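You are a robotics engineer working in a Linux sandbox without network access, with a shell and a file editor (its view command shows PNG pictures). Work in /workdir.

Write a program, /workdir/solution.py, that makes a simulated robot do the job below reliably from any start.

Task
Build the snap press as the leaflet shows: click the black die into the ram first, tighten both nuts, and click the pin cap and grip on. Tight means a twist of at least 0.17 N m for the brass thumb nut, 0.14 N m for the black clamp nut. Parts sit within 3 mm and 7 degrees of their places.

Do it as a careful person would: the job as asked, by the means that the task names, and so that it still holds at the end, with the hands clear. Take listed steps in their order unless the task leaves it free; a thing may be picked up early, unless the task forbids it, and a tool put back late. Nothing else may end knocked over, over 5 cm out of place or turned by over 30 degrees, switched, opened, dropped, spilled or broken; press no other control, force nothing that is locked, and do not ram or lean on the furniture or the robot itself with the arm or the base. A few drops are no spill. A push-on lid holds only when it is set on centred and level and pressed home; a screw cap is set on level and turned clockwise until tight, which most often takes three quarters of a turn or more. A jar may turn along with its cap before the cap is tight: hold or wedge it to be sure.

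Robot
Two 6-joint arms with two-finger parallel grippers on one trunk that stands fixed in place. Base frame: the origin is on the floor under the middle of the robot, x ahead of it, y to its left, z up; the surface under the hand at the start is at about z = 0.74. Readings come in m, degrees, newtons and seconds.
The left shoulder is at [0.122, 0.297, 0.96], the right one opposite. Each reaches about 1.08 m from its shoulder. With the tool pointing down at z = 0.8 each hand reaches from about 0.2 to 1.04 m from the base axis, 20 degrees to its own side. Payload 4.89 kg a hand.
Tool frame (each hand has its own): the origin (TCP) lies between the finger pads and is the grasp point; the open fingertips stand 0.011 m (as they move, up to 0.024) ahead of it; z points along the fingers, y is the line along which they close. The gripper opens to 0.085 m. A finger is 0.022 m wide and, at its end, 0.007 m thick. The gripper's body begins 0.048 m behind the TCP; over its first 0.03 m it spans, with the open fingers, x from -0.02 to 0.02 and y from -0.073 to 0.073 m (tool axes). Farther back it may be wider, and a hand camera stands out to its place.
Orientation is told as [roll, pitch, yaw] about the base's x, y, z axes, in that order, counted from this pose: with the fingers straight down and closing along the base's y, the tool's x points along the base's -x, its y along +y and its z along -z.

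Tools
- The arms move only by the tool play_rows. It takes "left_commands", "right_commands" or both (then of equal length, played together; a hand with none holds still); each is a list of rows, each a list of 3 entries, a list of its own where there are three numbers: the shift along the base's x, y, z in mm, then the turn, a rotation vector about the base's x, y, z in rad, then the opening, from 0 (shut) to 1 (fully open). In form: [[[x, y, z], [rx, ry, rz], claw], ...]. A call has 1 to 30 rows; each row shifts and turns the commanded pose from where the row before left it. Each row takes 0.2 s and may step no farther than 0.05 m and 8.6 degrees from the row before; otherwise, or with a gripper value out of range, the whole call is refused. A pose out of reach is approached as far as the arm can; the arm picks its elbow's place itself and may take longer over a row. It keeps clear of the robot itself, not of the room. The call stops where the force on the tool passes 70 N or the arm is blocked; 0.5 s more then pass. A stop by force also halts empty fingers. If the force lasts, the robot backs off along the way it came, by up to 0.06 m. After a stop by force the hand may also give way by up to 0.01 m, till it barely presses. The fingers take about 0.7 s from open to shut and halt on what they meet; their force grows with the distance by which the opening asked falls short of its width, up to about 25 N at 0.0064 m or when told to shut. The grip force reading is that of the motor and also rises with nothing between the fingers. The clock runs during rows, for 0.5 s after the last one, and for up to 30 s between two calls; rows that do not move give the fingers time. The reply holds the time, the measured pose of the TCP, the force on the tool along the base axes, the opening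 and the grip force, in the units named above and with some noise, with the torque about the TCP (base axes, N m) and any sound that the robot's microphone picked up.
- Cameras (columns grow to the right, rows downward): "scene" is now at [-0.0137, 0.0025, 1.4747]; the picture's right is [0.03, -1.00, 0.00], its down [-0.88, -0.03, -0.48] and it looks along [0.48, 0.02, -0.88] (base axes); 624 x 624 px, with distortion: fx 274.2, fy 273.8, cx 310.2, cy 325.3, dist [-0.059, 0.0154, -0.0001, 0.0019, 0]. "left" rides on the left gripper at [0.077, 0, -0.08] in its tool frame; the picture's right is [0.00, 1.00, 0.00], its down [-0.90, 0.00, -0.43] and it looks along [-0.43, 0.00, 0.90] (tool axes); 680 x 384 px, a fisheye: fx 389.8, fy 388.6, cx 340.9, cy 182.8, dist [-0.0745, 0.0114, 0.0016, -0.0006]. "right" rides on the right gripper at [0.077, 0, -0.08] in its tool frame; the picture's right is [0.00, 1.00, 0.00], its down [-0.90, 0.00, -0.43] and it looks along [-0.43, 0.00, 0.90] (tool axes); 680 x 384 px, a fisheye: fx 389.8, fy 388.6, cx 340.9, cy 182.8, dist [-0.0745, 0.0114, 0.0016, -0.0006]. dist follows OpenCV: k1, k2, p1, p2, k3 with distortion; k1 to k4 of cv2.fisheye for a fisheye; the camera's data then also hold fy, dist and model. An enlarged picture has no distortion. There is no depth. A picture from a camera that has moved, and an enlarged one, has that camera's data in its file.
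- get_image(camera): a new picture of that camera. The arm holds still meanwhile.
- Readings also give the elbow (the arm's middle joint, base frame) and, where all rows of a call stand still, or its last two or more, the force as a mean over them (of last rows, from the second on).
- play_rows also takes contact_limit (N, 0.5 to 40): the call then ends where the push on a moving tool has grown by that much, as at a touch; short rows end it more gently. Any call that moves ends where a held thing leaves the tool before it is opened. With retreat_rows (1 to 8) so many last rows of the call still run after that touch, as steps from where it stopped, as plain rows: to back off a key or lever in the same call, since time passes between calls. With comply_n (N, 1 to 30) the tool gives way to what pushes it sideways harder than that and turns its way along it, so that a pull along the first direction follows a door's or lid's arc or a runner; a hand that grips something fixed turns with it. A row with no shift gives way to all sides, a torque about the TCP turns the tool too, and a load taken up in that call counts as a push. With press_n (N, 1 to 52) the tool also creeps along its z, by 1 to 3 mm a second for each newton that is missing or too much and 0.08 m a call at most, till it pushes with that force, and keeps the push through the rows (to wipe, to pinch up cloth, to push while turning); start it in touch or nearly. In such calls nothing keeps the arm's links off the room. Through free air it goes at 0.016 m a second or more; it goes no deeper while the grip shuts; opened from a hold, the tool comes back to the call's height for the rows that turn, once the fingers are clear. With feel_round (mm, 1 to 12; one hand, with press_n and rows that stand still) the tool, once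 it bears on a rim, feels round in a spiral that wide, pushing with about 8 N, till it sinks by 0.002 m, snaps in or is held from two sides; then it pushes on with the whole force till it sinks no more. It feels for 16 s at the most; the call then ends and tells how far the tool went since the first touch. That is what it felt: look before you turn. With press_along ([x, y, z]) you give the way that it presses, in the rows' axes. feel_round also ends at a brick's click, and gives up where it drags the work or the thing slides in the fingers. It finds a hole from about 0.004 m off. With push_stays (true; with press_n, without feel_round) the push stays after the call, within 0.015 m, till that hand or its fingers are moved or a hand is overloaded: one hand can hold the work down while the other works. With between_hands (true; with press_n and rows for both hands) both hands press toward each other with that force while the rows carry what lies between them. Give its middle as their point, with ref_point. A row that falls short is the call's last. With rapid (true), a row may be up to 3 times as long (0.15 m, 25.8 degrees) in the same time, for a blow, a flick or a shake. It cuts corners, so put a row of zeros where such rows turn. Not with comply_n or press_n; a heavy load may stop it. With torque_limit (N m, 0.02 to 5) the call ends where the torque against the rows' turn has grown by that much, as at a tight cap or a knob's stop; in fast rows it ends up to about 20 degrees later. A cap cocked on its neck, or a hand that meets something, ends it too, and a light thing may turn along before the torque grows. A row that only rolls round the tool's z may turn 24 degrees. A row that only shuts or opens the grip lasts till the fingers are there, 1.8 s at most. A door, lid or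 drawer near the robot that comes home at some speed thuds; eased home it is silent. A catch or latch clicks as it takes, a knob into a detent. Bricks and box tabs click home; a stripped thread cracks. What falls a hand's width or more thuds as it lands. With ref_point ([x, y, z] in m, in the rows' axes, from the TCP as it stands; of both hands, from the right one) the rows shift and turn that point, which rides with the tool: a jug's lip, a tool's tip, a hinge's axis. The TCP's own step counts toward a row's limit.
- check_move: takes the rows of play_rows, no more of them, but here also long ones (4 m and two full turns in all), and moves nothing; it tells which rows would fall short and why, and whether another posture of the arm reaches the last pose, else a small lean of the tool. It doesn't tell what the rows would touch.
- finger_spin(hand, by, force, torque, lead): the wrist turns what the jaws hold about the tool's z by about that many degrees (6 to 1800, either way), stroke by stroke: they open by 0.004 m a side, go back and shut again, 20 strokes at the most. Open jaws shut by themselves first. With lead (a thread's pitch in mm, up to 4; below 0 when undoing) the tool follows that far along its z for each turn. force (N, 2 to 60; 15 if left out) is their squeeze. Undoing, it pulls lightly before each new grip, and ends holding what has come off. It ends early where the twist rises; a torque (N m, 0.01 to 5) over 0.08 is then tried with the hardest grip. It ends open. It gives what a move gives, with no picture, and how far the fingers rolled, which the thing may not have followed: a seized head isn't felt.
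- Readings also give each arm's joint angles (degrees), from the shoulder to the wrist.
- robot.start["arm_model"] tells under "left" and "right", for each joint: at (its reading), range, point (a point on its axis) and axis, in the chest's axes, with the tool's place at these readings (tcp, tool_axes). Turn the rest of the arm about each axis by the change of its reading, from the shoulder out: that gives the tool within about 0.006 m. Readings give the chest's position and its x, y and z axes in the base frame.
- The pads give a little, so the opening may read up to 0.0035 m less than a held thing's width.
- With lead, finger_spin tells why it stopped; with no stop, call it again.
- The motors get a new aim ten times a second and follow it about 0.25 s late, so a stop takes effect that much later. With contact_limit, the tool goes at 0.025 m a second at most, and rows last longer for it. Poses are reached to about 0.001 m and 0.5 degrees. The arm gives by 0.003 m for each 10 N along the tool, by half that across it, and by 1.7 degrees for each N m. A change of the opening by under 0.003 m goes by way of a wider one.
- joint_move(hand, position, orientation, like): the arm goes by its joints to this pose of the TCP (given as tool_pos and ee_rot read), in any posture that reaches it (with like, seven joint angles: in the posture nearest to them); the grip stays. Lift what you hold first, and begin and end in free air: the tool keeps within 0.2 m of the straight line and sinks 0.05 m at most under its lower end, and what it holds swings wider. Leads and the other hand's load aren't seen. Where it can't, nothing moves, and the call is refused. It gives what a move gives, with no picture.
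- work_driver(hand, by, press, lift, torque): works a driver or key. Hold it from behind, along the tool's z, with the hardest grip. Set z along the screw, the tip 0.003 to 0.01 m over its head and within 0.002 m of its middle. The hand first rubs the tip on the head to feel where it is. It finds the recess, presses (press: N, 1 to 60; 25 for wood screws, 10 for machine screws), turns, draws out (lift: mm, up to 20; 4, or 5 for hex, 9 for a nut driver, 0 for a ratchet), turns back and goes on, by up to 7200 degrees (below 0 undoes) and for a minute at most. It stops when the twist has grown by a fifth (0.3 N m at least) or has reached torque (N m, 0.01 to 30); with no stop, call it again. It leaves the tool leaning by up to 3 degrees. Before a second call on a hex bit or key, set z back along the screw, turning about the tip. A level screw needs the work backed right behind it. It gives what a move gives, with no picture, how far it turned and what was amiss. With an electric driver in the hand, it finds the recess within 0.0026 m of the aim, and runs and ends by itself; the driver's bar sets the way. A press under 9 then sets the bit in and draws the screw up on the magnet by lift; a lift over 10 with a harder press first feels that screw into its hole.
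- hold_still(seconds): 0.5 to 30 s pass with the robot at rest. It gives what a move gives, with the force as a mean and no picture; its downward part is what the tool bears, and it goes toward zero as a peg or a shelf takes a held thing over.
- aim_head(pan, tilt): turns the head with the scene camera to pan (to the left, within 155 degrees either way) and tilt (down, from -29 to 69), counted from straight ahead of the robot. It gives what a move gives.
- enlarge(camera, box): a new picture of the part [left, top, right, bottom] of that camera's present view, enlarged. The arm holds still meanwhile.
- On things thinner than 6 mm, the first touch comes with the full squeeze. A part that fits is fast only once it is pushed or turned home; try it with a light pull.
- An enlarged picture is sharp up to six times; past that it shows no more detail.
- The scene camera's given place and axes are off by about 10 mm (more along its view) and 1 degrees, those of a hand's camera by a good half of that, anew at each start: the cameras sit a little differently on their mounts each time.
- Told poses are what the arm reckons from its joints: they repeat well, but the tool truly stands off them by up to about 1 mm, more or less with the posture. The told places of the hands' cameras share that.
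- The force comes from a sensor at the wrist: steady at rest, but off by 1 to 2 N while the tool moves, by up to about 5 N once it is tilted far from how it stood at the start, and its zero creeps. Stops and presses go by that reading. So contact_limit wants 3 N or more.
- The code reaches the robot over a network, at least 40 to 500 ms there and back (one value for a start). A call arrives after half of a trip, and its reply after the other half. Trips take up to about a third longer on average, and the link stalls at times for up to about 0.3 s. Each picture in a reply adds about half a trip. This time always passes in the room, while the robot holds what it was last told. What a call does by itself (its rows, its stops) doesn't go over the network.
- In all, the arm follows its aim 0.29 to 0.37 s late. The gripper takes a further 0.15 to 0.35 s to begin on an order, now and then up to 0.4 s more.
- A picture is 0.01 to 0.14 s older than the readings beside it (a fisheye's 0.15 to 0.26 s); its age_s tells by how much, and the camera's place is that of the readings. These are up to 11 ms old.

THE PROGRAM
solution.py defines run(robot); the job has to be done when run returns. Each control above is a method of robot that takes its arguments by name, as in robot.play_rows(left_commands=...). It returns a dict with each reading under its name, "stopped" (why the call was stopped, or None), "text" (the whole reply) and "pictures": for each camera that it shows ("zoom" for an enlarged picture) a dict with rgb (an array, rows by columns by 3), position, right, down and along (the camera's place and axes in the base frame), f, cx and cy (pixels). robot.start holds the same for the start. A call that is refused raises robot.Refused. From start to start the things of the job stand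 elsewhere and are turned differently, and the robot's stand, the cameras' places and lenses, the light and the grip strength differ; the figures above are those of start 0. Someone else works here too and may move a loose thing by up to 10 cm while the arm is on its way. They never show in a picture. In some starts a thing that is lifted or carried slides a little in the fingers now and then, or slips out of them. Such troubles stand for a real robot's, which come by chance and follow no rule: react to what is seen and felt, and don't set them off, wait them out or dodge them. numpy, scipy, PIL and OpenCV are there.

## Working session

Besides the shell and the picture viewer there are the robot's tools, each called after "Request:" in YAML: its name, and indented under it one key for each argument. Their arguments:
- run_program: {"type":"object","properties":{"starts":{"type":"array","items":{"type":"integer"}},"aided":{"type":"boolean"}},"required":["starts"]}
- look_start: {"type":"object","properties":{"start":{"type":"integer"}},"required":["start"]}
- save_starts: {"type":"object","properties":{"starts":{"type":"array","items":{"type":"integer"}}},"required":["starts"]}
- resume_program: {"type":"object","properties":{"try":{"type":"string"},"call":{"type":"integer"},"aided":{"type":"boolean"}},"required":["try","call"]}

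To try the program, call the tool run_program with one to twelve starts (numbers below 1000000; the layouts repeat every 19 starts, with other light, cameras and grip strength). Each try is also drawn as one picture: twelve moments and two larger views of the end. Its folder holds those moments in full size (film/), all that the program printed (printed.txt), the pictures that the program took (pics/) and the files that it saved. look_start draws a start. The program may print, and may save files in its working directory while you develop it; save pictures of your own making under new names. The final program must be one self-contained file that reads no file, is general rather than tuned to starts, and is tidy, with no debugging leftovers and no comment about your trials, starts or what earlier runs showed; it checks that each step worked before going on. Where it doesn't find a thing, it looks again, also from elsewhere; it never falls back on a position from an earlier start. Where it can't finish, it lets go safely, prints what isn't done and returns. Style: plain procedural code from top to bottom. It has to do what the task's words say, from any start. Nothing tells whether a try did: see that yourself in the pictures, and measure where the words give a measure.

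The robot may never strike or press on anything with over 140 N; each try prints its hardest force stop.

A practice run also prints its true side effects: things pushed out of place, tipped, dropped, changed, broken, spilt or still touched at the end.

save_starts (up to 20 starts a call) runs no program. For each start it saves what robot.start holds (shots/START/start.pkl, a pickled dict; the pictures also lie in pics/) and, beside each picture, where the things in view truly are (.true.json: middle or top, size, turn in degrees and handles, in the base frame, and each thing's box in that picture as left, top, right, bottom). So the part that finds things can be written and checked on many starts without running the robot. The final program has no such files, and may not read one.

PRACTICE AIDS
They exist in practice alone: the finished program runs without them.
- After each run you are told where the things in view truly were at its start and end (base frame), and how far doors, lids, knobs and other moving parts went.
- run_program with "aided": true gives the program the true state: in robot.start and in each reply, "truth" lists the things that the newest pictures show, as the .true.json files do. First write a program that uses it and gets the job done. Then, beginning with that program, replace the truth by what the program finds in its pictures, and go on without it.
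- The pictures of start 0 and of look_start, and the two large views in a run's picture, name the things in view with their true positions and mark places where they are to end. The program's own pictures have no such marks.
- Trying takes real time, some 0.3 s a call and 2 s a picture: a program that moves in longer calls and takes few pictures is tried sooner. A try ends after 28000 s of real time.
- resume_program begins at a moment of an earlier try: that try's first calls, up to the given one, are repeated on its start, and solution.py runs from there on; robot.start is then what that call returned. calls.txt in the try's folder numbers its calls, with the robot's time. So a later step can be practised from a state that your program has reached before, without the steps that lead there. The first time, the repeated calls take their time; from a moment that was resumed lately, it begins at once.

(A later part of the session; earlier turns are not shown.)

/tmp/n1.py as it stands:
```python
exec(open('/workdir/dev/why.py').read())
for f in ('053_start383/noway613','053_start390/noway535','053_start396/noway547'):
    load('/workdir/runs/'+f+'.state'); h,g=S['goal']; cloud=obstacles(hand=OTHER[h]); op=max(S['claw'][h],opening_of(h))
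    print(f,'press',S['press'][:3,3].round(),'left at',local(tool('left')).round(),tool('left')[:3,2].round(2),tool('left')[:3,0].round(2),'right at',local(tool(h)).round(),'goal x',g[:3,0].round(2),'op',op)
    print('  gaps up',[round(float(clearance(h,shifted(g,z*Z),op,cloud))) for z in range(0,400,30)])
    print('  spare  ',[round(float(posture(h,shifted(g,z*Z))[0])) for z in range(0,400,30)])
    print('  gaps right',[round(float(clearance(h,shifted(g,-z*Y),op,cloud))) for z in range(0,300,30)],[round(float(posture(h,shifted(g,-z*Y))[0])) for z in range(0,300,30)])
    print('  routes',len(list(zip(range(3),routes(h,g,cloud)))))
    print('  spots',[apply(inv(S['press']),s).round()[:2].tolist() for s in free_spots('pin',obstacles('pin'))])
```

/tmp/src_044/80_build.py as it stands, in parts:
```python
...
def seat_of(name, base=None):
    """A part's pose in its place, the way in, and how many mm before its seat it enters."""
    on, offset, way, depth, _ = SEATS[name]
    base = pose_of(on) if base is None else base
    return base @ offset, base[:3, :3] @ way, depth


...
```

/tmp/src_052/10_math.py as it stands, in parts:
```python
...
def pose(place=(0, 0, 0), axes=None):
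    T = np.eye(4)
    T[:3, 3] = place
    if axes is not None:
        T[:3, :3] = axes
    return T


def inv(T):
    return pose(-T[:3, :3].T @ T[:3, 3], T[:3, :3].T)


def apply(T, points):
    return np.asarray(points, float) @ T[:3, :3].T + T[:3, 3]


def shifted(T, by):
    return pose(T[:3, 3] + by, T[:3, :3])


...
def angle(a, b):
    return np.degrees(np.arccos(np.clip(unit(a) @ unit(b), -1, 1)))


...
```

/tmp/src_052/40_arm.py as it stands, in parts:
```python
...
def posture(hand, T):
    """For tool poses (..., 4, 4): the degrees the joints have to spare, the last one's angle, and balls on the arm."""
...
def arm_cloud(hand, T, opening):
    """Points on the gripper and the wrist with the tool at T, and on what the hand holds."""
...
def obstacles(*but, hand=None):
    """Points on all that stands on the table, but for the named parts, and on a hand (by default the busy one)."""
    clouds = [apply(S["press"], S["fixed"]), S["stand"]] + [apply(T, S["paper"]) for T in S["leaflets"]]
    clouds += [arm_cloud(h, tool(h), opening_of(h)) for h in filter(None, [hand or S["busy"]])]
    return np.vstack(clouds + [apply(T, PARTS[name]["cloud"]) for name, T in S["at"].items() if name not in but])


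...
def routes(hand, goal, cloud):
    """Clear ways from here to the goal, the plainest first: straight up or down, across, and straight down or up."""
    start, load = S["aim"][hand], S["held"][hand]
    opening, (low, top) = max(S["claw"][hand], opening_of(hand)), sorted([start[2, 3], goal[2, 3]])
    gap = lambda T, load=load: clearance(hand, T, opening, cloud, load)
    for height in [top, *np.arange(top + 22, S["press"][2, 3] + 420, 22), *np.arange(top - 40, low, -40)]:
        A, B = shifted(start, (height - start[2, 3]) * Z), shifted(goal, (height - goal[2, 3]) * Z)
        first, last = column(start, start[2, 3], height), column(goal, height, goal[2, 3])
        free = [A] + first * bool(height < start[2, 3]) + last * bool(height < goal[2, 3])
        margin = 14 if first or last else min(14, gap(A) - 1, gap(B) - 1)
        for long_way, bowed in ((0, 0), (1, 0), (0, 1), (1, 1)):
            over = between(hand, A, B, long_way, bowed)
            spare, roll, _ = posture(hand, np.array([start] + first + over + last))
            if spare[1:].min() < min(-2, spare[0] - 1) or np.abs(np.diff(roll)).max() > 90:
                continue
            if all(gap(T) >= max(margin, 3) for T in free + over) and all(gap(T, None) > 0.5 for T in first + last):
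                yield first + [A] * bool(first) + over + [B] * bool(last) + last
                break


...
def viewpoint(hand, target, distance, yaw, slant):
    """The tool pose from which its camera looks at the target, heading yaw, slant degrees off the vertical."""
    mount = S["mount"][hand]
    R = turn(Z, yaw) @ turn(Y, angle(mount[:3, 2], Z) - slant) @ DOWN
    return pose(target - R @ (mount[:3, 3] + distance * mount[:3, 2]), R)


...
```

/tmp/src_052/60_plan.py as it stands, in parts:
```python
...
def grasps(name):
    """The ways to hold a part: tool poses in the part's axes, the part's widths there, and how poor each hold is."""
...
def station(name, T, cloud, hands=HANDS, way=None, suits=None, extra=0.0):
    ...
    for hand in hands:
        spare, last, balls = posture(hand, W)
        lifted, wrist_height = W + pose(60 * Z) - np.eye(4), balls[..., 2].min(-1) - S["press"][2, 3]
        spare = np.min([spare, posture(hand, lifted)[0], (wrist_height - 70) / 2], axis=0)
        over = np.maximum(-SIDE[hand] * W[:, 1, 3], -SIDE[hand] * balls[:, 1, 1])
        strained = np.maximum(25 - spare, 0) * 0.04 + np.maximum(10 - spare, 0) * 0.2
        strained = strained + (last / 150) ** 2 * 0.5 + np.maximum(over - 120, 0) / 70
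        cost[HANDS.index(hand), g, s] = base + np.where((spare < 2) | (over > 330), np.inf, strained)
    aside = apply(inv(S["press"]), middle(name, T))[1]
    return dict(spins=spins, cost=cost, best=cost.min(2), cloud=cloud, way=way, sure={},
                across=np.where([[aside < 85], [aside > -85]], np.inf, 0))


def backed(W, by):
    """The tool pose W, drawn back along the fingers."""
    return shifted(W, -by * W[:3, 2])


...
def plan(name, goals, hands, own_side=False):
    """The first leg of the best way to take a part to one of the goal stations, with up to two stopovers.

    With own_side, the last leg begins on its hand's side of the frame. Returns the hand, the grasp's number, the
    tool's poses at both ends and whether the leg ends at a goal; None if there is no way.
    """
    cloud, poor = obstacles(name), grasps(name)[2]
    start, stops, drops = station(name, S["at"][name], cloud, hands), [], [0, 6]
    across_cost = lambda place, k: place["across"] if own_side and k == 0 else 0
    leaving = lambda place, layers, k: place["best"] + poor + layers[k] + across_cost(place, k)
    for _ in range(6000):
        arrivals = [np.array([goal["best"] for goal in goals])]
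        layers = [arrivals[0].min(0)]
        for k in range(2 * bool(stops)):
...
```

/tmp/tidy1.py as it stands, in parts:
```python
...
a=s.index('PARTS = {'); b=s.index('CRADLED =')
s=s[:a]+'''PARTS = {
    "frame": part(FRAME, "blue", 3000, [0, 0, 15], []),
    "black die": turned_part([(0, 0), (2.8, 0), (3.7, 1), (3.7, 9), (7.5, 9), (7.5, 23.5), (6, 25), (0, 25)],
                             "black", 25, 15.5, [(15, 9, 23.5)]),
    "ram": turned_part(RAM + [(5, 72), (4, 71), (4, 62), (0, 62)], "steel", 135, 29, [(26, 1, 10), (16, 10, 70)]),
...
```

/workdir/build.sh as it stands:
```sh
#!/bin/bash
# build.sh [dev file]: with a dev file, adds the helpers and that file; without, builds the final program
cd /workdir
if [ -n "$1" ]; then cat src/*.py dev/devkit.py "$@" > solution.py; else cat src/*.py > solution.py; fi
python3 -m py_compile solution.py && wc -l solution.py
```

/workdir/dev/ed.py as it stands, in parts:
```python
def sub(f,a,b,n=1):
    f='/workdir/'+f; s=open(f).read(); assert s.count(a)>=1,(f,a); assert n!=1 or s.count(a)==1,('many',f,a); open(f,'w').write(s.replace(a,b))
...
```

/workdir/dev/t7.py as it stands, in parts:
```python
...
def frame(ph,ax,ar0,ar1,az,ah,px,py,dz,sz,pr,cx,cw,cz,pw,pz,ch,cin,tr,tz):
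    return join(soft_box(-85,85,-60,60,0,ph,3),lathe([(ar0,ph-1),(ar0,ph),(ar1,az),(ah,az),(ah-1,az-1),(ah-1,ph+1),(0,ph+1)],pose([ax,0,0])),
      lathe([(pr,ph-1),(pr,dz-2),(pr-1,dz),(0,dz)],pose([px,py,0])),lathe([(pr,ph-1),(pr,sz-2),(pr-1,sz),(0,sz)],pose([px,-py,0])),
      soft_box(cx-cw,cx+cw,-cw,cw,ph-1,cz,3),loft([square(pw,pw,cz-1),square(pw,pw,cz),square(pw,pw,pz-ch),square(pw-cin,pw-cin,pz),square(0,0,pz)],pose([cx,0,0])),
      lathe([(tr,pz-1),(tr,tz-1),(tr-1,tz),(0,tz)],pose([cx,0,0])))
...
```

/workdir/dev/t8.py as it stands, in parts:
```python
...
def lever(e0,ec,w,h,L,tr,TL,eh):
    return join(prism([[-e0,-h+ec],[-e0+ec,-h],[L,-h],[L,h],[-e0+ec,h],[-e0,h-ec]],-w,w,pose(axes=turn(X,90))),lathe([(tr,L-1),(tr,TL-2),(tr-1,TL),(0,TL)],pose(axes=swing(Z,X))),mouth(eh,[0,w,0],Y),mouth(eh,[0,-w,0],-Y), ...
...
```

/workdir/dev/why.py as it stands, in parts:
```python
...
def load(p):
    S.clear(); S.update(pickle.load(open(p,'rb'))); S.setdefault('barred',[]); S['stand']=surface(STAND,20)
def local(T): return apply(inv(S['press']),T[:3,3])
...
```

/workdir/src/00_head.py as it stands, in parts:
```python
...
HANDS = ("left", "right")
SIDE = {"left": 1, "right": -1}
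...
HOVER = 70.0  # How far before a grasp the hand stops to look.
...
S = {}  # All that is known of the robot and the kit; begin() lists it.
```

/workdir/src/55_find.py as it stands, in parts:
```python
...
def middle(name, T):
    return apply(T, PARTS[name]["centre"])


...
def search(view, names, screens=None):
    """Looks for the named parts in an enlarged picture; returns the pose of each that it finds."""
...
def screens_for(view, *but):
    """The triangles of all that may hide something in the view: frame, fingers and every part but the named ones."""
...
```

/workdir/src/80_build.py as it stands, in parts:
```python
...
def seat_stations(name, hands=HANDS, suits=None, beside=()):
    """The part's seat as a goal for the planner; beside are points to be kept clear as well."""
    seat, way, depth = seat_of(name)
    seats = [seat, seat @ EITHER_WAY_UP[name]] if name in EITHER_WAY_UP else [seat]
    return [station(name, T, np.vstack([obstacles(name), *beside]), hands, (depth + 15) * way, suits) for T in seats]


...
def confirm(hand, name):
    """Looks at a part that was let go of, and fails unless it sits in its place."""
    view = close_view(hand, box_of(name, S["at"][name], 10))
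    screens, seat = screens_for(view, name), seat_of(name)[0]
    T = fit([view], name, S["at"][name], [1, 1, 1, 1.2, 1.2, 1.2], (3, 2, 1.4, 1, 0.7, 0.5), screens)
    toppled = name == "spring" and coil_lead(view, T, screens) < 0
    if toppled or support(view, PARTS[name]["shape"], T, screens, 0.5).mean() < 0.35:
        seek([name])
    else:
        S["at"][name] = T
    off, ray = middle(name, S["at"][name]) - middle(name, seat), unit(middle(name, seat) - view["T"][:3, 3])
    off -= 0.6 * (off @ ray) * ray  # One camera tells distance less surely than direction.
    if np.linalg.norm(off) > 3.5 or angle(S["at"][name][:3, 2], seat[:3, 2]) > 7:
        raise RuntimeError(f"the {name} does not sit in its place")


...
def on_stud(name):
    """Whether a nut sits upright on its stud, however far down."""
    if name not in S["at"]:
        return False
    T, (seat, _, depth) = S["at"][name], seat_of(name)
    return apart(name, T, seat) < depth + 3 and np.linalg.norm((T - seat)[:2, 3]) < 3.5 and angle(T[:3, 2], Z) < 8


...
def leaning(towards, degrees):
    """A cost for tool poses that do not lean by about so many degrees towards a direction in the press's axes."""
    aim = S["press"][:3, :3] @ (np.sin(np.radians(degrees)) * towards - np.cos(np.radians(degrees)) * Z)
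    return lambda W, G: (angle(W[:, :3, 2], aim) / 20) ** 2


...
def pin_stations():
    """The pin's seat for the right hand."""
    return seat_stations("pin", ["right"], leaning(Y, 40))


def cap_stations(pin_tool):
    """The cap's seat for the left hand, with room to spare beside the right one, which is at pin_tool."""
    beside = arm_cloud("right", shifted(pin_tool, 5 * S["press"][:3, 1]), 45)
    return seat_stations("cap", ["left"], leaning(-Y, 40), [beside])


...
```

```bash
cd /workdir && rm -rf /tmp/src_053 && cp -r src /tmp/src_053 && cat > /tmp/p5.py <<'EOF'
exec(open('/workdir/dev/ed.py').read())
sub('src/80_build.py','''    screens, seat = screens_for(view, name), seat_of(name)[0]
''','''    screens, (seat, way, _) = screens_for(view, name), seat_of(name)
''')
sub('src/80_build.py','''    if np.linalg.norm(off) > 3.5 or angle(''','''    off -= 0.3 * (off - (off @ way) * way)  # The seat itself holds the part to the sides.
    if np.linalg.norm(off) > 3.5 or angle(''')
sub('src/80_build.py','''np.linalg.norm((T - seat)[:2, 3]) < 3.5 and''','''np.linalg.norm((T - seat)[:2, 3]) < 5 and''')
sub('src/60_plan.py','''    aside = apply(inv(S["press"]), middle(name, T))[1]
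''','''    aside = np.array([[SIDE[hand]] for hand in HANDS]) * apply(inv(S["press"]), middle(name, T))[1]
''')
sub('src/60_plan.py','''across=np.where([[aside < 85], [aside > -85]], np.inf, 0))''','''across=np.where(aside < 85, np.inf, 2.0 * (aside < 190)))''')
sub('src/60_plan.py','''    With own_side, the last leg begins on its hand's side of the frame. Returns the hand, the grasp's number, the
    tool's poses at both ends and whether the leg ends at a goal; None if there is no way.
''','''    With own_side, the last leg begins on its hand's side of the frame, best well away from it. Returns the hand, the
    grasp's number, the tool's poses at both ends and whether the leg ends at a goal; None if there is no way.
''')
sub('src/40_arm.py','''*np.arange(top - 40, low, -40)]:''','''*np.arange(top - 40, low, -40), low]:''')
EOF
python3 /tmp/p5.py && awk 'length>120' src/*.py; python3 /tmp/n1.py | grep routes; cat > /tmp/n2.py <<'EOF'
exec(open('/workdir/dev/why.py').read())
import glob,sys,os
for d in sorted(glob.glob(sys.argv[1])):
    if not os.path.exists(d+'/step10.state') or '213' in d: continue
    load(d+'/step10.state'); S['barred']=[]; t=time.time(); out=[d[-8:],S['press'][:2,3].round().tolist()]; W=None
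    for name in ('pin','cap'):
        for _ in range(4):
            leg=plan(name,pin_stations() if name=='pin' else cap_stations(W),HANDS,True)
            if not leg: out.append('NONE'); break
            h,g,A,B,last=leg
            if last:
                out.append('%s %s last from %s tilt %d/%d spare %d'%(name,h[0],local(pose(middle(name,S['at'][name])))[:2].round().tolist(),angle(A[:3,2],-Z),angle(B[:3,2],-Z),posture(h,A)[0])); 
                if name=='pin': W=B; P=A
                break
            S['at'][name]=B@inv(grasps(name)[0][g]); out.append(h[0]+'>')
    print(*out,'%.0fs'%(time.time()-t),flush=True)
EOF
(OMP_NUM_THREADS=1 python3 /tmp/n2.py 'runs/052*' > /tmp/o_n2.txt 2>&1 &) ; OMP_NUM_THREADS=1 python3 /tmp/n2.py 'runs/053*'; cat /tmp/o_n2.txt
```

```text
  routes 0
  routes 1
  routes 0
start383 [487.0, -100.0] r> pin r last from [-117.0, -297.0] tilt 20/30 spare 22 l> cap l last from [-13.0, 297.0] tilt 44/44 spare 54 14s
start384 [587.0, -50.0] r> pin r last from [-117.0, -297.0] tilt 5/15 spare 27 l> cap l last from [-13.0, 297.0] tilt 44/44 spare 58 13s
start386 [438.0, 51.0] r> pin r last from [-17.0, -327.0] tilt 5/14 spare 22 l> cap l last from [77.0, 287.0] tilt 44/45 spare 60 18s
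start387 [537.0, 51.0] r> pin r last from [-117.0, -297.0] tilt 5/15 spare 23 l> cap l last from [-13.0, 297.0] tilt 44/44 spare 59 18s
start388 [537.0, -151.0] r> pin r last from [3.0, -347.0] tilt 5/15 spare 37 l> cap l last from [-13.0, 297.0] tilt 44/44 spare 61 14s
start390 [537.0, -50.0] r> pin r last from [-117.0, -297.0] tilt 20/30 spare 30 l> cap l last from [-13.0, 297.0] tilt 44/44 spare 58 15s
start391 [636.0, -100.0] r> pin r last from [-57.0, -327.0] tilt 5/14 spare 44 r> cap l last from [-143.0, 337.0] tilt 44/45 spare 59 14s
start393 [487.0, -50.0] r> pin r last from [3.0, -347.0] tilt 5/15 spare 28 l> cap l last from [77.0, 277.0] tilt 44/44 spare 59 16s
start394 [487.0, -149.0] r> pin r last from [-117.0, -297.0] tilt 20/30 spare 21 l> cap l last from [-13.0, 297.0] tilt 44/44 spare 57 16s
start396 [588.0, -100.0] r> pin r last from [-117.0, -297.0] tilt 5/15 spare 26 r> cap l last from [-13.0, 297.0] tilt 44/44 spare 45 14s
start397 [487.0, -50.0] r> pin r last from [53.0, -357.0] tilt 5/15 spare 36 r> cap l last from [77.0, 277.0] tilt 44/44 spare 59 14s
start398 [588.0, -100.0] r> pin r last from [-117.0, -297.0] tilt 5/15 spare 26 r> cap l last from [-13.0, 297.0] tilt 44/44 spare 53 14s
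start209 [437.0, -51.0] r> pin r last from [-117.0, -297.0] tilt 20/29 spare 15 l> cap l last from [-13.0, 287.0] tilt 44/45 spare 52 15s
start218 [486.0, 50.0] r> pin r last from [3.0, -347.0] tilt 5/14 spare 31 l> cap l last from [57.0, 287.0] tilt 44/45 spare 57 16s
start221 [537.0, -50.0] r> pin r last from [-117.0, -277.0] tilt 20/30 spare 31 r> cap l last from [-13.0, 297.0] tilt 44/44 spare 58 14s
start223 [487.0, -150.0] r> pin r last from [-117.0, -297.0] tilt 20/30 spare 22 l> cap l last from [-13.0, 297.0] tilt 44/44 spare 57 15s
start224 [586.0, -99.0] r> pin r last from [-17.0, -347.0] tilt 5/15 spare 42 r> cap l last from [-13.0, 297.0] tilt 44/44 spare 59 13s
start305 [537.0, -50.0] r> pin r last from [-107.0, -307.0] tilt 20/29 spare 32 r> cap l last from [-13.0, 297.0] tilt 44/45 spare 58 15s
start306 [588.0, -99.0] r> pin r last from [-117.0, -297.0] tilt 5/15 spare 26 r> cap l last from [-13.0, 297.0] tilt 44/44 spare 57 14s
start309 [638.0, -100.0] r> pin r last from [23.0, -357.0] tilt 5/15 spare 54 r> cap l last from [-143.0, 337.0] tilt 44/44 spare 59 14s
```

```bash
cd /workdir && cat > /tmp/p6.py <<'EOF'
exec(open('/workdir/dev/ed.py').read())
sub('src/60_plan.py','''    aside = np.array([[SIDE[hand]] for hand in HANDS]) * apply(inv(S["press"]), middle(name, T))[1]
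''','''    aside = apply(inv(S["press"]), middle(name, T))[1]
    cramped = 2.0 * (aside > -190)  # The right hand needs room beside the left one when that holds the lever.
''')
sub('src/60_plan.py','''across=np.where(aside < 85, np.inf, 2.0 * (aside < 190)))''','''across=np.where([[aside < 85], [aside > -85]], np.inf, [[0], [cramped]]))''')
sub('src/60_plan.py','''    With own_side, the last leg begins on its hand's side of the frame, best well away from it. Returns the hand, the
    grasp's number, the tool's poses at both ends and whether the leg ends at a goal; None if there is no way.
''','''    With own_side, the last leg begins on its hand's side of the frame. Returns the hand, the grasp's number, the
    tool's poses at both ends and whether the leg ends at a goal; None if there is no way.
''')
EOF
python3 /tmp/p6.py && awk 'length>120' src/*.py; cat > /tmp/n3.py <<'EOF'
exec(open('/workdir/dev/why.py').read())
import glob,sys,os
for d in sorted(glob.glob(sys.argv[1])):
    if not os.path.exists(d+'/step10.state') or '213' in d: continue
    load(d+'/step10.state'); S['barred']=[]; t=time.time(); out=[d[-3:]]; K={}
    for name in ('pin','cap','lever'):
        for _ in range(4):
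            if name=='lever':
                room=[arm_cloud("right",shifted(K['pin'][3],-back*S["press"][:3,1]),45) for back in (0,50)]
                leg=plan(name,seat_stations("lever",["left"],leaning(X,20),room),HANDS,False)
            else: leg=plan(name,pin_stations() if name=='pin' else cap_stations(K['pin'][3]),HANDS,True)
            if not leg: out.append('NONE'); break
            h,g,A,B,last=leg
            if last: out.append('%s %s'%(name,local(pose(middle(name,S['at'][name])))[:2].round().astype(int).tolist())); K[name]=leg; break
            S['at'][name]=B@inv(grasps(name)[0][g]); out.append(h[0]+'>')
    _,g,A,B,_=K['lever']; S['held']['left']=('lever',inv(grasps('lever')[0][g])); del S['at']['lever']; S['busy']='left'
    R={'left':shifted(B,-3.6*Z),'right':viewpoint('right',apply(S['at']['head'],[-10,0,78]),260,80,55)}; tool=lambda h:R[h]; S['aim']=dict(R); S['reading']['left_opening']=0.012; S['reading']['right_opening']=0.046; S['claw']['right']=46
    leg=plan('pin',pin_stations(),['right'],True)
    if not leg: out.append('NO PLAN')
    else:
        cloud=obstacles(hand='left'); out+=['last' if leg[4] else 'STOP','route',len(list(zip(range(1),routes('right',backed(leg[2],HOVER),cloud))))]
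        S['held']['right']=('pin',inv(grasps('pin')[0][leg[1]])); del S['at']['pin']; S['aim']['right']=shifted(leg[2],45*Z); S['claw']['right']=11; S['reading']['right_opening']=0.02
        out+=['carry',len(list(zip(range(1),routes('right',shifted(leg[3],-53*seat_of('pin')[1]),obstacles(hand='left')))))]
    del tool; exec(re.search(r'^def tool\(hand\):.*?\n\n\n',open('src/40_arm.py').read(),re.S|re.M)[0])
    print(*out,'%.0fs'%(time.time()-t),flush=True)
EOF
(OMP_NUM_THREADS=1 python3 /tmp/n3.py 'runs/052*' > /tmp/o_n2.txt 2>&1 &) ; OMP_NUM_THREADS=1 timeout 570 python3 /tmp/n3.py 'runs/053*'; cat /tmp/o_n2.txt
```

```text
383 r> pin [-117, -297] r> cap [7, 167] r> lever [-1, 279] last route 1 carry 1 24s
384 r> pin [-117, -297] l> cap [-13, 297] r> lever [9, 169] last route 1 carry 1 23s
386 r> pin [-17, -327] l> cap [77, 287] lever [70, -175] last route 1 carry 1 26s
387 r> pin [-117, -297] r> cap [7, 167] lever [70, -175] last route 1 carry 1 28s
388 r> pin [3, -347] l> cap [-13, 297] r> lever [9, 169] last route 1 carry 1 21s
390 r> pin [-117, -297] r> cap [7, 167] lever [70, -175] last route 1 carry 1 23s
391 r> pin [-57, -327] r> cap [7, 167] r> lever [-1, 279] last route 1 carry 1 20s
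393 r> pin [3, -347] r> cap [7, 167] lever [70, -175] last route 1 carry 1 23s
394 r> pin [-117, -297] r> cap [7, 167] r> lever [-1, 279] last route 1 carry 1 24s
396 r> pin [-117, -297] r> cap [7, 167] r> lever [-1, 279] last route 1 carry 1 22s
397 r> pin [53, -357] r> cap [7, 167] lever [70, -175] last route 1 carry 1 25s
398 r> pin [-117, -297] r> cap [7, 167] r> lever [-1, 279] last route 1 carry 1 21s
209 r> pin [-117, -297] r> cap [37, 167] lever [70, -175] last route 1 carry 1 24s
218 r> pin [3, -347] l> cap [57, 287] lever [70, -175] last route 1 carry 1 26s
221 r> pin [-117, -277] r> cap [7, 167] lever [70, -175] last route 1 carry 1 24s
223 r> pin [-117, -297] r> cap [7, 167] r> lever [-1, 279] last route 1 carry 1 22s
224 r> pin [-17, -347] r> cap [7, 167] r> lever [-1, 279] last route 1 carry 1 22s
305 r> pin [-107, -307] r> cap [7, 167] lever [70, -175] last route 1 carry 1 23s
306 r> pin [-117, -297] r> cap [7, 167] r> lever [-1, 279] last route 1 carry 1 21s
309 r> pin [23, -357] r> cap [7, 167] r> lever [-1, 279] last route 1 carry 1 19s
```

```bash
cd /workdir && ./build.sh && cp solution.py /tmp/final_054.py && grep -n "open(\|pickle\|truth\|import " solution.py; python3 - <<'EOF'
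import ast,builtins,importlib.util
src=open('/workdir/solution.py').read(); t=ast.parse(src)
defs=[n.name for n in t.body if isinstance(n,ast.FunctionDef)]
used={n.id for n in ast.walk(t) if isinstance(n,ast.Name) and isinstance(n.ctx,ast.Load)}
print('unused',[d for d in defs if d not in used],'twice',{d for d in defs if defs.count(d)>1})
s=importlib.util.spec_from_file_location('m','/workdir/solution.py'); m=importlib.util.module_from_spec(s); s.loader.exec_module(m)
stored={n.id for n in ast.walk(t) if isinstance(n,ast.Name) and isinstance(n.ctx,ast.Store)}|{a.arg for a in ast.walk(t) if isinstance(a,ast.arg)}|{'trouble'}
print('undefined',[u for u in used if u not in vars(m) and u not in stored and not hasattr(builtins,u)])
EOF
```

```text
2353 solution.py
6:import re
8:import cv2
9:import numpy as np
10:from scipy.optimize import least_squares, linear_sum_assignment
11:from scipy.spatial import ConvexHull, cKDTree
12:from scipy.spatial.transform import Rotation
unused ['run'] twice set()
undefined []
```

Request:
run_program:
  starts: [95000,95001,95002,95003,95004,95005,95007,95008,95009,95012,95015,95017]

```text
start 95000: the program ran to its end; ended at 1336 s after 645 calls; force stops 0; side effects: none; picture: runs/054_start95000/film.png
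truly, at the start (base frame, m): brass die middle [0.364, 0.365, 0.761], turned -71.0 degrees; edge guide middle [0.243, 0.252, 0.76], turned 70.0 degrees; press head middle [0.45, 0.092, 0.796], turned -89.0 degrees; return spring middle [0.412, 0.3, 0.763], turned -34.0 degrees; ram middle [0.375, 0.215, 0.785], turned -57.0 degrees; press lever middle [0.507, -0.232, 0.771], turned 0.0 degrees; pivot pin middle [0.407, -0.253, 0.767], turned -102.0 degrees; brass thumb nut middle [0.222, -0.019, 0.749], turned -101.0 degrees; black clamp nut middle [0.274, -0.227, 0.757], turned 47.0 degrees; black die middle [0.447, 0.361, 0.761], turned -169.0 degrees; lever grip middle [0.428, -0.386, 0.779], turned 120.0 degrees; pin cap middle [0.288, -0.036, 0.757], turned 54.0 degrees; snap press leaflet middle [0.707, -0.088, 0.873], turned -102.0 degrees; press frame middle [0.437, -0.05, 0.809], turned -90.0 degrees; snap press kit board middle [0.407, -0.05, 0.755], turned -90.0 degrees
truly, at the end (base frame, m): brass die middle [0.389, -0.049, 0.779], turned -115.0 degrees; edge guide middle [0.429, -0.049, 0.779], turned -90.0 degrees; press head middle [0.439, -0.049, 0.87], turned -90.0 degrees; return spring middle [0.388, -0.049, 0.871], turned -23.0 degrees; ram middle [0.388, -0.049, 0.859], turned -146.0 degrees; press lever middle [0.353, -0.049, 0.902], turned -90.0 degrees; pivot pin middle [0.425, -0.052, 0.905], turned -143.0 degrees; brass thumb nut middle [0.431, -0.091, 0.778], turned -133.0 degrees; black clamp nut middle [0.488, -0.049, 0.868], turned -28.0 degrees; black die middle [0.389, -0.049, 0.82], turned -52.0 degrees; lever grip middle [0.27, -0.048, 0.898], turned 87.0 degrees; pin cap middle [0.425, -0.026, 0.905], turned 0.0 degrees
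The thumb nut takes a twist of 0.38 N m.
The clamp nut takes a twist of 0.31 N m.
The snap press is built.

start 95001: the program ran to its end; ended at 1554 s after 632 calls; force stops 0; side effects: none; picture: runs/054_start95001/film.png
truly, at the start (base frame, m): brass die middle [0.558, 0.378, 0.761], turned -156.0 degrees; edge guide middle [0.533, 0.138, 0.763], turned 45.0 degrees; press head middle [0.68, 0.265, 0.793], turned -133.0 degrees; return spring middle [0.456, 0.314, 0.763], turned -83.0 degrees; ram middle [0.465, 0.239, 0.785], turned 61.0 degrees; press lever middle [0.607, -0.232, 0.771], turned 0.0 degrees; pivot pin middle [0.507, -0.253, 0.767], turned -101.0 degrees; brass thumb nut middle [0.333, -0.405, 0.749], turned -124.0 degrees; black clamp nut middle [0.608, -0.355, 0.757], turned -21.0 degrees; black die middle [0.386, 0.344, 0.761], turned -14.0 degrees; lever grip middle [0.325, -0.304, 0.77], turned 0.0 degrees; pin cap middle [0.554, -0.265, 0.757], turned 138.0 degrees; press frame middle [0.537, -0.05, 0.809], turned -90.0 degrees; snap press kit board middle [0.507, -0.05, 0.755], turned -90.0 degrees; snap press leaflet middle [0.795, -0.05, 0.873], turned -86.0 degrees
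truly, at the end (base frame, m): brass die middle [0.489, -0.05, 0.779], turned 157.0 degrees; edge guide middle [0.529, -0.05, 0.779], turned -90.0 degrees; press head middle [0.539, -0.05, 0.87], turned -90.0 degrees; return spring middle [0.487, -0.05, 0.871], turned -70.0 degrees; ram middle [0.488, -0.05, 0.859], turned 80.0 degrees; press lever middle [0.453, -0.048, 0.902], turned -91.0 degrees; pivot pin middle [0.525, -0.052, 0.905], turned -157.0 degrees; brass thumb nut middle [0.531, -0.092, 0.778], turned -167.0 degrees; black clamp nut middle [0.588, -0.05, 0.868], turned 78.0 degrees; black die middle [0.489, -0.05, 0.82], turned 151.0 degrees; lever grip middle [0.37, -0.047, 0.898], turned 94.0 degrees; pin cap middle [0.525, -0.027, 0.905], turned 0.0 degrees
The thumb nut takes a twist of 0.39 N m.
The clamp nut takes a twist of 0.32 N m.
The snap press is built.

start 95002: the program ran to its end; ended at 1469 s after 641 calls; force stops 0; side effects: none; picture: runs/054_start95002/film.png
truly, at the start (base frame, m): brass die middle [0.424, -0.032, 0.761], turned -7.0 degrees; edge guide middle [0.389, 0.091, 0.759], turned 70.0 degrees; press head middle [0.5, 0.351, 0.794], turned 64.0 degrees; return spring middle [0.466, -0.06, 0.763], turned 12.0 degrees; ram middle [0.479, 0.2, 0.785], turned 12.0 degrees; press lever middle [0.657, -0.282, 0.771], turned 0.0 degrees; pivot pin middle [0.557, -0.303, 0.767], turned -103.0 degrees; brass thumb nut middle [0.584, -0.245, 0.757], turned -55.0 degrees; black clamp nut middle [0.627, -0.467, 0.757], turned 100.0 degrees; black die middle [0.587, -0.206, 0.761], turned -170.0 degrees; lever grip middle [0.614, -0.359, 0.779], turned 140.0 degrees; pin cap middle [0.48, -0.507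, 0.757], turned -90.0 degrees; press frame middle [0.587, -0.1, 0.809], turned -90.0 degrees; snap press kit board middle [0.557, -0.1, 0.755], turned -90.0 degrees; snap press leaflet middle [0.831, -0.046, 0.873], turned -89.0 degrees
truly, at the end (base frame, m): brass die middle [0.538, -0.099, 0.779], turned 3.0 degrees; edge guide middle [0.578, -0.099, 0.779], turned -90.0 degrees; press head middle [0.589, -0.099, 0.87], turned -90.0 degrees; return spring middle [0.537, -0.098, 0.871], turned -2.0 degrees; ram middle [0.537, -0.098, 0.859], turned 135.0 degrees; press lever middle [0.502, -0.098, 0.902], turned -90.0 degrees; pivot pin middle [0.574, -0.101, 0.904], turned -162.0 degrees; brass thumb nut middle [0.581, -0.141, 0.778], turned -64.0 degrees; black clamp nut middle [0.638, -0.099, 0.868], turned 163.0 degrees; black die middle [0.538, -0.098, 0.82], turned -101.0 degrees; lever grip middle [0.419, -0.097, 0.899], turned 87.0 degrees; pin cap middle [0.575, -0.076, 0.905], turned -179.0 degrees
The thumb nut takes a twist of 0.38 N m.
The clamp nut takes a twist of 0.30 N m.
The snap press is built.

start 95003: the program ran to its end; ended at 1439 s after 634 calls; force stops 0; side effects: none; picture: runs/054_start95003/film.png
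truly, at the start (base frame, m): brass die middle [0.418, -0.193, 0.761], turned -65.0 degrees; edge guide middle [0.59, 0.311, 0.763], turned -151.0 degrees; press head middle [0.492, 0.198, 0.796], turned -99.0 degrees; return spring middle [0.499, 0.293, 0.763], turned 111.0 degrees; ram middle [0.265, 0.12, 0.776], turned 21.0 degrees; press lever middle [0.557, -0.282, 0.771], turned 0.0 degrees; pivot pin middle [0.457, -0.303, 0.767], turned -101.0 degrees; brass thumb nut middle [0.473, -0.499, 0.757], turned -143.0 degrees; black clamp nut middle [0.58, -0.449, 0.757], turned 45.0 degrees; black die middle [0.286, -0.182, 0.752], turned -150.0 degrees; lever grip middle [0.266, -0.254, 0.77], turned 109.0 degrees; pin cap middle [0.356, -0.136, 0.757], turned -94.0 degrees; press frame middle [0.487, -0.1, 0.809], turned -90.0 degrees; snap press leaflet middle [0.733, -0.14, 0.873], turned -96.0 degrees; snap press kit board middle [0.457, -0.1, 0.755], turned -90.0 degrees
truly, at the end (base frame, m): brass die middle [0.438, -0.1, 0.779], turned -94.0 degrees; edge guide middle [0.479, -0.099, 0.779], turned -90.0 degrees; press head middle [0.489, -0.1, 0.87], turned -90.0 degrees; return spring middle [0.437, -0.1, 0.871], turned 94.0 degrees; ram middle [0.438, -0.1, 0.859], turned 144.0 degrees; press lever middle [0.403, -0.101, 0.902], turned -89.0 degrees; pivot pin middle [0.475, -0.103, 0.905], turned -171.0 degrees; brass thumb nut middle [0.481, -0.142, 0.778], turned -85.0 degrees; black clamp nut middle [0.538, -0.1, 0.868], turned 97.0 degrees; black die middle [0.439, -0.1, 0.82], turned -12.0 degrees; lever grip middle [0.32, -0.102, 0.898], turned 88.0 degrees; pin cap middle [0.475, -0.077, 0.905], turned -180.0 degrees
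The thumb nut takes a twist of 0.37 N m.
The clamp nut takes a twist of 0.30 N m.
The snap press is built.

start 95004: the program ran to its end; ended at 1540 s after 728 calls; force stops 0; side effects: none; picture: runs/054_start95004/film.png
truly, at the start (base frame, m): brass die middle [0.538, 0.204, 0.761], turned -179.0 degrees; edge guide middle [0.725, 0.266, 0.759], turned 113.0 degrees; press head middle [0.496, 0.405, 0.793], turned 73.0 degrees; return spring middle [0.719, 0.087, 0.751], turned -89.0 degrees; ram middle [0.65, 0.068, 0.785], turned 24.0 degrees; press lever middle [0.657, -0.232, 0.771], turned 0.0 degrees; pivot pin middle [0.557, -0.253, 0.767], turned -103.0 degrees; brass thumb nut middle [0.601, 0.079, 0.757], turned -10.0 degrees; black clamp nut middle [0.499, -0.421, 0.757], turned -89.0 degrees; black die middle [0.398, -0.054, 0.747], turned -90.0 degrees; lever grip middle [0.512, -0.151, 0.779], turned 60.0 degrees; pin cap middle [0.463, -0.033, 0.757], turned 110.0 degrees; press frame middle [0.587, -0.05, 0.809], turned -90.0 degrees; snap press kit board middle [0.557, -0.05, 0.755], turned -90.0 degrees; snap press leaflet middle [0.841, -0.071, 0.873], turned -91.0 degrees
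truly, at the end (base frame, m): brass die middle [0.538, -0.05, 0.779], turned 177.0 degrees; edge guide middle [0.578, -0.049, 0.779], turned -91.0 degrees; press head middle [0.588, -0.05, 0.87], turned -90.0 degrees; return spring middle [0.537, -0.049, 0.871], turned 88.0 degrees; ram middle [0.537, -0.049, 0.859], turned -149.0 degrees; press lever middle [0.503, -0.05, 0.902], turned -89.0 degrees; pivot pin middle [0.575, -0.053, 0.905], turned -168.0 degrees; brass thumb nut middle [0.581, -0.092, 0.778], turned 0.0 degrees; black clamp nut middle [0.638, -0.05, 0.868], turned -17.0 degrees; black die middle [0.539, -0.049, 0.82], turned -96.0 degrees; lever grip middle [0.42, -0.051, 0.898], turned 91.0 degrees; pin cap middle [0.575, -0.027, 0.905], turned 1.0 degrees
The thumb nut takes a twist of 0.37 N m.
The clamp nut takes a twist of 0.41 N m.
The snap press is built.

start 95005: the program ran to its end; ended at 1516 s after 618 calls; force stops 0; side effects: none; picture: runs/054_start95005/film.png
truly, at the start (base frame, m): brass die middle [0.64, -0.236, 0.761], turned 140.0 degrees; edge guide middle [0.577, 0.263, 0.763], turned 137.0 degrees; press head middle [0.437, -0.009, 0.793], turned 43.0 degrees; return spring middle [0.718, 0.25, 0.763], turned -144.0 degrees; ram middle [0.549, 0.158, 0.785], turned 54.0 degrees; press lever middle [0.707, -0.282, 0.771], turned 0.0 degrees; pivot pin middle [0.607, -0.303, 0.767], turned -103.0 degrees; brass thumb nut middle [0.438, -0.131, 0.749], turned -18.0 degrees; black clamp nut middle [0.697, -0.398, 0.757], turned -96.0 degrees; black die middle [0.542, -0.192, 0.761], turned -130.0 degrees; lever grip middle [0.55, -0.48, 0.779], turned 31.0 degrees; pin cap middle [0.646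, -0.293, 0.757], turned -158.0 degrees; press frame middle [0.637, -0.1, 0.809], turned -90.0 degrees; snap press kit board middle [0.607, -0.1, 0.755], turned -90.0 degrees; snap press leaflet middle [0.915, -0.117, 0.873], turned -83.0 degrees
truly, at the end (base frame, m): brass die middle [0.589, -0.1, 0.779], turned 155.0 degrees; edge guide middle [0.629, -0.099, 0.779], turned -90.0 degrees; press head middle [0.639, -0.099, 0.87], turned -90.0 degrees; return spring middle [0.587, -0.099, 0.871], turned -157.0 degrees; ram middle [0.588, -0.099, 0.859], turned 118.0 degrees; press lever middle [0.553, -0.1, 0.902], turned -90.0 degrees; pivot pin middle [0.625, -0.102, 0.905], turned -168.0 degrees; brass thumb nut middle [0.631, -0.142, 0.778], turned -36.0 degrees; black clamp nut middle [0.689, -0.1, 0.868], turned -80.0 degrees; black die middle [0.589, -0.099, 0.82], turned -82.0 degrees; lever grip middle [0.471, -0.1, 0.898], turned 91.0 degrees; pin cap middle [0.625, -0.076, 0.905], turned 180.0 degrees
The thumb nut takes a twist of 0.38 N m.
The clamp nut takes a twist of 0.32 N m.
The snap press is built.

start 95007: the program ran to its end; ended at 1542 s after 669 calls; force stops 0; side effects: none; picture: runs/054_start95007/film.png
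truly, at the start (base frame, m): brass die middle [0.689, 0.125, 0.752], turned -86.0 degrees; edge guide middle [0.519, 0.336, 0.763], turned 93.0 degrees; press head middle [0.591, 0.51, 0.792], turned 120.0 degrees; return spring middle [0.396, 0.117, 0.763], turned -147.0 degrees; ram middle [0.481, 0.231, 0.785], turned -86.0 degrees; press lever middle [0.607, -0.132, 0.771], turned 0.0 degrees; pivot pin middle [0.507, -0.153, 0.767], turned -103.0 degrees; brass thumb nut middle [0.531, -0.23, 0.757], turned -54.0 degrees; black clamp nut middle [0.468, -0.331, 0.757], turned 50.0 degrees; black die middle [0.593, 0.147, 0.761], turned -55.0 degrees; lever grip middle [0.466, -0.068, 0.779], turned -139.0 degrees; pin cap middle [0.553, -0.273, 0.757], turned 179.0 degrees; snap press leaflet middle [0.802, 0.088, 0.873], turned -83.0 degrees; press frame middle [0.537, 0.05, 0.809], turned -90.0 degrees; snap press kit board middle [0.507, 0.05, 0.755], turned -90.0 degrees
truly, at the end (base frame, m): brass die middle [0.488, 0.051, 0.779], turned -23.0 degrees; edge guide middle [0.529, 0.051, 0.779], turned -90.0 degrees; press head middle [0.539, 0.051, 0.87], turned -90.0 degrees; return spring middle [0.488, 0.051, 0.871], turned -115.0 degrees; ram middle [0.488, 0.051, 0.859], turned -113.0 degrees; press lever middle [0.453, 0.051, 0.902], turned -90.0 degrees; pivot pin middle [0.525, 0.048, 0.905], turned -8.0 degrees; brass thumb nut middle [0.531, 0.009, 0.778], turned -44.0 degrees; black clamp nut middle [0.588, 0.051, 0.868], turned 105.0 degrees; black die middle [0.489, 0.051, 0.82], turned -158.0 degrees; lever grip middle [0.37, 0.051, 0.898], turned -90.0 degrees; pin cap middle [0.525, 0.074, 0.905], turned 2.0 degrees
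The thumb nut takes a twist of 0.37 N m.
The clamp nut takes a twist of 0.32 N m.
The snap press is built.

start 95008: the program ran to its end; ended at 1320 s after 611 calls; force stops 0; side effects: none; picture: runs/054_start95008/film.png
truly, at the start (base frame, m): brass die middle [0.456, 0.175, 0.761], turned 73.0 degrees; edge guide middle [0.621, 0.203, 0.763], turned 82.0 degrees; press head middle [0.389, 0.063, 0.796], turned 5.0 degrees; return spring middle [0.455, 0.113, 0.763], turned 91.0 degrees; ram middle [0.374, -0.039, 0.785], turned 45.0 degrees; press lever middle [0.607, -0.332, 0.771], turned 0.0 degrees; pivot pin middle [0.507, -0.353, 0.767], turned -103.0 degrees; brass thumb nut middle [0.439, -0.557, 0.757], turned 120.0 degrees; black clamp nut middle [0.522, -0.465, 0.757], turned 99.0 degrees; black die middle [0.378, -0.112, 0.761], turned -122.0 degrees; lever grip middle [0.429, -0.301, 0.779], turned -120.0 degrees; pin cap middle [0.329, -0.135, 0.748], turned 113.0 degrees; press frame middle [0.537, -0.15, 0.809], turned -90.0 degrees; snap press kit board middle [0.507, -0.15, 0.755], turned -90.0 degrees; snap press leaflet middle [0.798, -0.137, 0.873], turned -88.0 degrees
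truly, at the end (base frame, m): brass die middle [0.488, -0.149, 0.779], turned 42.0 degrees; edge guide middle [0.529, -0.15, 0.779], turned -90.0 degrees; press head middle [0.538, -0.149, 0.87], turned -90.0 degrees; return spring middle [0.487, -0.149, 0.871], turned 56.0 degrees; ram middle [0.487, -0.149, 0.859], turned 137.0 degrees; press lever middle [0.453, -0.149, 0.902], turned -90.0 degrees; pivot pin middle [0.525, -0.152, 0.905], turned -14.0 degrees; brass thumb nut middle [0.531, -0.191, 0.778], turned -154.0 degrees; black clamp nut middle [0.588, -0.149, 0.868], turned -166.0 degrees; black die middle [0.489, -0.149, 0.82], turned -60.0 degrees; lever grip middle [0.37, -0.149, 0.898], turned -90.0 degrees; pin cap middle [0.525, -0.127, 0.905], turned 1.0 degrees
The thumb nut takes a twist of 0.38 N m.
The clamp nut takes a twist of 0.30 N m.
The snap press is built.

start 95009: the program ran to its end; ended at 1471 s after 701 calls; force stops 0; side effects: none; picture: runs/054_start95009/film.png
truly, at the start (base frame, m): brass die middle [0.505, 0.179, 0.761], turned -56.0 degrees; edge guide middle [0.294, 0.429, 0.76], turned -162.0 degrees; press head middle [0.577, 0.476, 0.796], turned 121.0 degrees; return spring middle [0.276, 0.203, 0.754], turned -176.0 degrees; ram middle [0.277, 0.349, 0.776], turned 153.0 degrees; press lever middle [0.557, -0.132, 0.771], turned 0.0 degrees; pivot pin middle [0.457, -0.153, 0.767], turned -103.0 degrees; brass thumb nut middle [0.582, -0.312, 0.757], turned -176.0 degrees; black clamp nut middle [0.74, -0.224, 0.749], turned -147.0 degrees; black die middle [0.519, 0.327, 0.761], turned 153.0 degrees; lever grip middle [0.469, -0.435, 0.77], turned 92.0 degrees; pin cap middle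 [0.283, -0.088, 0.748], turned -112.0 degrees; press frame middle [0.487, 0.05, 0.809], turned -90.0 degrees; snap press kit board middle [0.457, 0.05, 0.755], turned -90.0 degrees; snap press leaflet middle [0.755, 0.098, 0.873], turned -83.0 degrees
truly, at the end (base frame, m): brass die middle [0.438, 0.052, 0.779], turned -72.0 degrees; edge guide middle [0.48, 0.051, 0.779], turned -90.0 degrees; press head middle [0.489, 0.052, 0.87], turned -90.0 degrees; return spring middle [0.437, 0.052, 0.871], turned -141.0 degrees; ram middle [0.438, 0.052, 0.859], turned 74.0 degrees; press lever middle [0.403, 0.051, 0.902], turned -90.0 degrees; pivot pin middle [0.475, 0.049, 0.905], turned -177.0 degrees; brass thumb nut middle [0.482, 0.009, 0.778], turned -180.0 degrees; black clamp nut middle [0.539, 0.051, 0.868], turned -107.0 degrees; black die middle [0.439, 0.052, 0.82], turned 89.0 degrees; lever grip middle [0.321, 0.051, 0.898], turned 89.0 degrees; pin cap middle [0.475, 0.075, 0.905], turned 180.0 degrees
The thumb nut takes a twist of 0.37 N m.
The clamp nut takes a twist of 0.36 N m.
The snap press is built.

start 95012: the program ran to its end; ended at 1337 s after 606 calls; force stops 0; side effects: none; picture: runs/054_start95012/film.png
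truly, at the start (base frame, m): brass die middle [0.528, 0.069, 0.761], turned -43.0 degrees; edge guide middle [0.336, -0.008, 0.76], turned 119.0 degrees; press head middle [0.555, 0.211, 0.796], turned 124.0 degrees; return spring middle [0.509, 0.376, 0.763], turned 155.0 degrees; ram middle [0.616, 0.373, 0.785], turned 135.0 degrees; press lever middle [0.607, -0.232, 0.771], turned 0.0 degrees; pivot pin middle [0.507, -0.253, 0.767], turned -103.0 degrees; brass thumb nut middle [0.634, -0.359, 0.757], turned -168.0 degrees; black clamp nut middle [0.45, -0.289, 0.757], turned -152.0 degrees; black die middle [0.587, 0.309, 0.761], turned 136.0 degrees; lever grip middle [0.488, -0.414, 0.779], turned 157.0 degrees; pin cap middle [0.429, -0.428, 0.757], turned -21.0 degrees; press frame middle [0.537, -0.05, 0.809], turned -90.0 degrees; snap press kit board middle [0.507, -0.05, 0.755], turned -90.0 degrees; snap press leaflet middle [0.782, -0.081, 0.873], turned -91.0 degrees
truly, at the end (base frame, m): brass die middle [0.488, -0.05, 0.779], turned -45.0 degrees; edge guide middle [0.528, -0.05, 0.779], turned -90.0 degrees; press head middle [0.538, -0.051, 0.87], turned -90.0 degrees; return spring middle [0.486, -0.051, 0.871], turned 133.0 degrees; ram middle [0.487, -0.051, 0.859], turned 16.0 degrees; press lever middle [0.453, -0.051, 0.902], turned -89.0 degrees; pivot pin middle [0.525, -0.054, 0.905], turned -170.0 degrees; brass thumb nut middle [0.531, -0.093, 0.778], turned -169.0 degrees; black clamp nut middle [0.588, -0.051, 0.868], turned -99.0 degrees; black die middle [0.489, -0.051, 0.82], turned 15.0 degrees; lever grip middle [0.37, -0.053, 0.898], turned -76.0 degrees; pin cap middle [0.525, -0.028, 0.905], turned -1.0 degrees
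The thumb nut takes a twist of 0.36 N m.
The clamp nut takes a twist of 0.33 N m.
The snap press is built.

start 95015: the program ran to its end; ended at 1327 s after 660 calls; force stops 0; side effects: none; picture: runs/054_start95015/film.png
truly, at the start (base frame, m): brass die middle [0.402, -0.012, 0.752], turned -148.0 degrees; edge guide middle [0.539, 0.324, 0.763], turned -61.0 degrees; press head middle [0.573, 0.11, 0.796], turned 103.0 degrees; return spring middle [0.627, 0.371, 0.754], turned -84.0 degrees; ram middle [0.744, 0.293, 0.751], turned -180.0 degrees; press lever middle [0.657, -0.282, 0.771], turned 0.0 degrees; pivot pin middle [0.557, -0.303, 0.767], turned -103.0 degrees; brass thumb nut middle [0.685, -0.462, 0.757], turned -179.0 degrees; black clamp nut middle [0.374, -0.105, 0.749], turned -151.0 degrees; black die middle [0.478, 0.007, 0.761], turned -114.0 degrees; lever grip middle [0.431, -0.438, 0.779], turned -71.0 degrees; pin cap middle [0.518, -0.35, 0.757], turned 174.0 degrees; press frame middle [0.587, -0.1, 0.809], turned -90.0 degrees; snap press leaflet middle [0.845, -0.077, 0.873], turned -93.0 degrees; snap press kit board middle [0.557, -0.1, 0.755], turned -90.0 degrees
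truly, at the end (base frame, m): brass die middle [0.538, -0.1, 0.779], turned -136.0 degrees; edge guide middle [0.578, -0.099, 0.779], turned -90.0 degrees; press head middle [0.588, -0.099, 0.87], turned -90.0 degrees; return spring middle [0.537, -0.1, 0.871], turned -110.0 degrees; ram middle [0.537, -0.099, 0.859], turned -77.0 degrees; press lever middle [0.502, -0.101, 0.902], turned -89.0 degrees; pivot pin middle [0.575, -0.103, 0.905], turned -62.0 degrees; brass thumb nut middle [0.581, -0.141, 0.778], turned -178.0 degrees; black clamp nut middle [0.638, -0.099, 0.868], turned -50.0 degrees; black die middle [0.539, -0.099, 0.82], turned -141.0 degrees; lever grip middle [0.42, -0.102, 0.898], turned -96.0 degrees; pin cap middle [0.574, -0.077, 0.905], turned 1.0 degrees
The thumb nut takes a twist of 0.36 N m.
The clamp nut takes a twist of 0.35 N m.
The snap press is built.

start 95017: the program ran to its end; ended at 1221 s after 595 calls; force stops 0; side effects: none; picture: runs/054_start95017/film.png
truly, at the start (base frame, m): brass die middle [0.537, 0.266, 0.761], turned 31.0 degrees; edge guide middle [0.305, 0.1, 0.761], turned 74.0 degrees; press head middle [0.555, 0.332, 0.796], turned -95.0 degrees; return spring middle [0.534, 0.073, 0.763], turned 24.0 degrees; ram middle [0.417, 0.189, 0.785], turned 166.0 degrees; press lever middle [0.557, -0.232, 0.771], turned 0.0 degrees; pivot pin middle [0.457, -0.253, 0.767], turned -101.0 degrees; brass thumb nut middle [0.336, -0.02, 0.757], turned 62.0 degrees; black clamp nut middle [0.374, -0.336, 0.757], turned -177.0 degrees; black die middle [0.566, 0.16, 0.761], turned -145.0 degrees; lever grip middle [0.44, -0.443, 0.779], turned -61.0 degrees; pin cap middle [0.396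, -0.393, 0.757], turned -134.0 degrees; snap press leaflet middle [0.753, -0.063, 0.873], turned -90.0 degrees; press frame middle [0.487, -0.05, 0.809], turned -90.0 degrees
truly, at the end (base frame, m): brass die middle [0.438, -0.049, 0.779], turned -70.0 degrees; edge guide middle [0.479, -0.049, 0.779], turned -90.0 degrees; press head middle [0.488, -0.049, 0.87], turned -90.0 degrees; return spring middle [0.438, -0.05, 0.871], turned 15.0 degrees; ram middle [0.438, -0.049, 0.859], turned -46.0 degrees; press lever middle [0.403, -0.049, 0.902], turned -90.0 degrees; pivot pin middle [0.475, -0.052, 0.905], turned -170.0 degrees; brass thumb nut middle [0.481, -0.091, 0.778], turned 57.0 degrees; black clamp nut middle [0.538, -0.049, 0.868], turned -105.0 degrees; black die middle [0.439, -0.049, 0.82], turned -99.0 degrees; lever grip middle [0.32, -0.05, 0.898], turned -96.0 degrees; pin cap middle [0.475, -0.026, 0.905], turned -180.0 degrees
The thumb nut takes a twist of 0.39 N m.
The clamp nut takes a twist of 0.33 N m.
The snap press is built.
```

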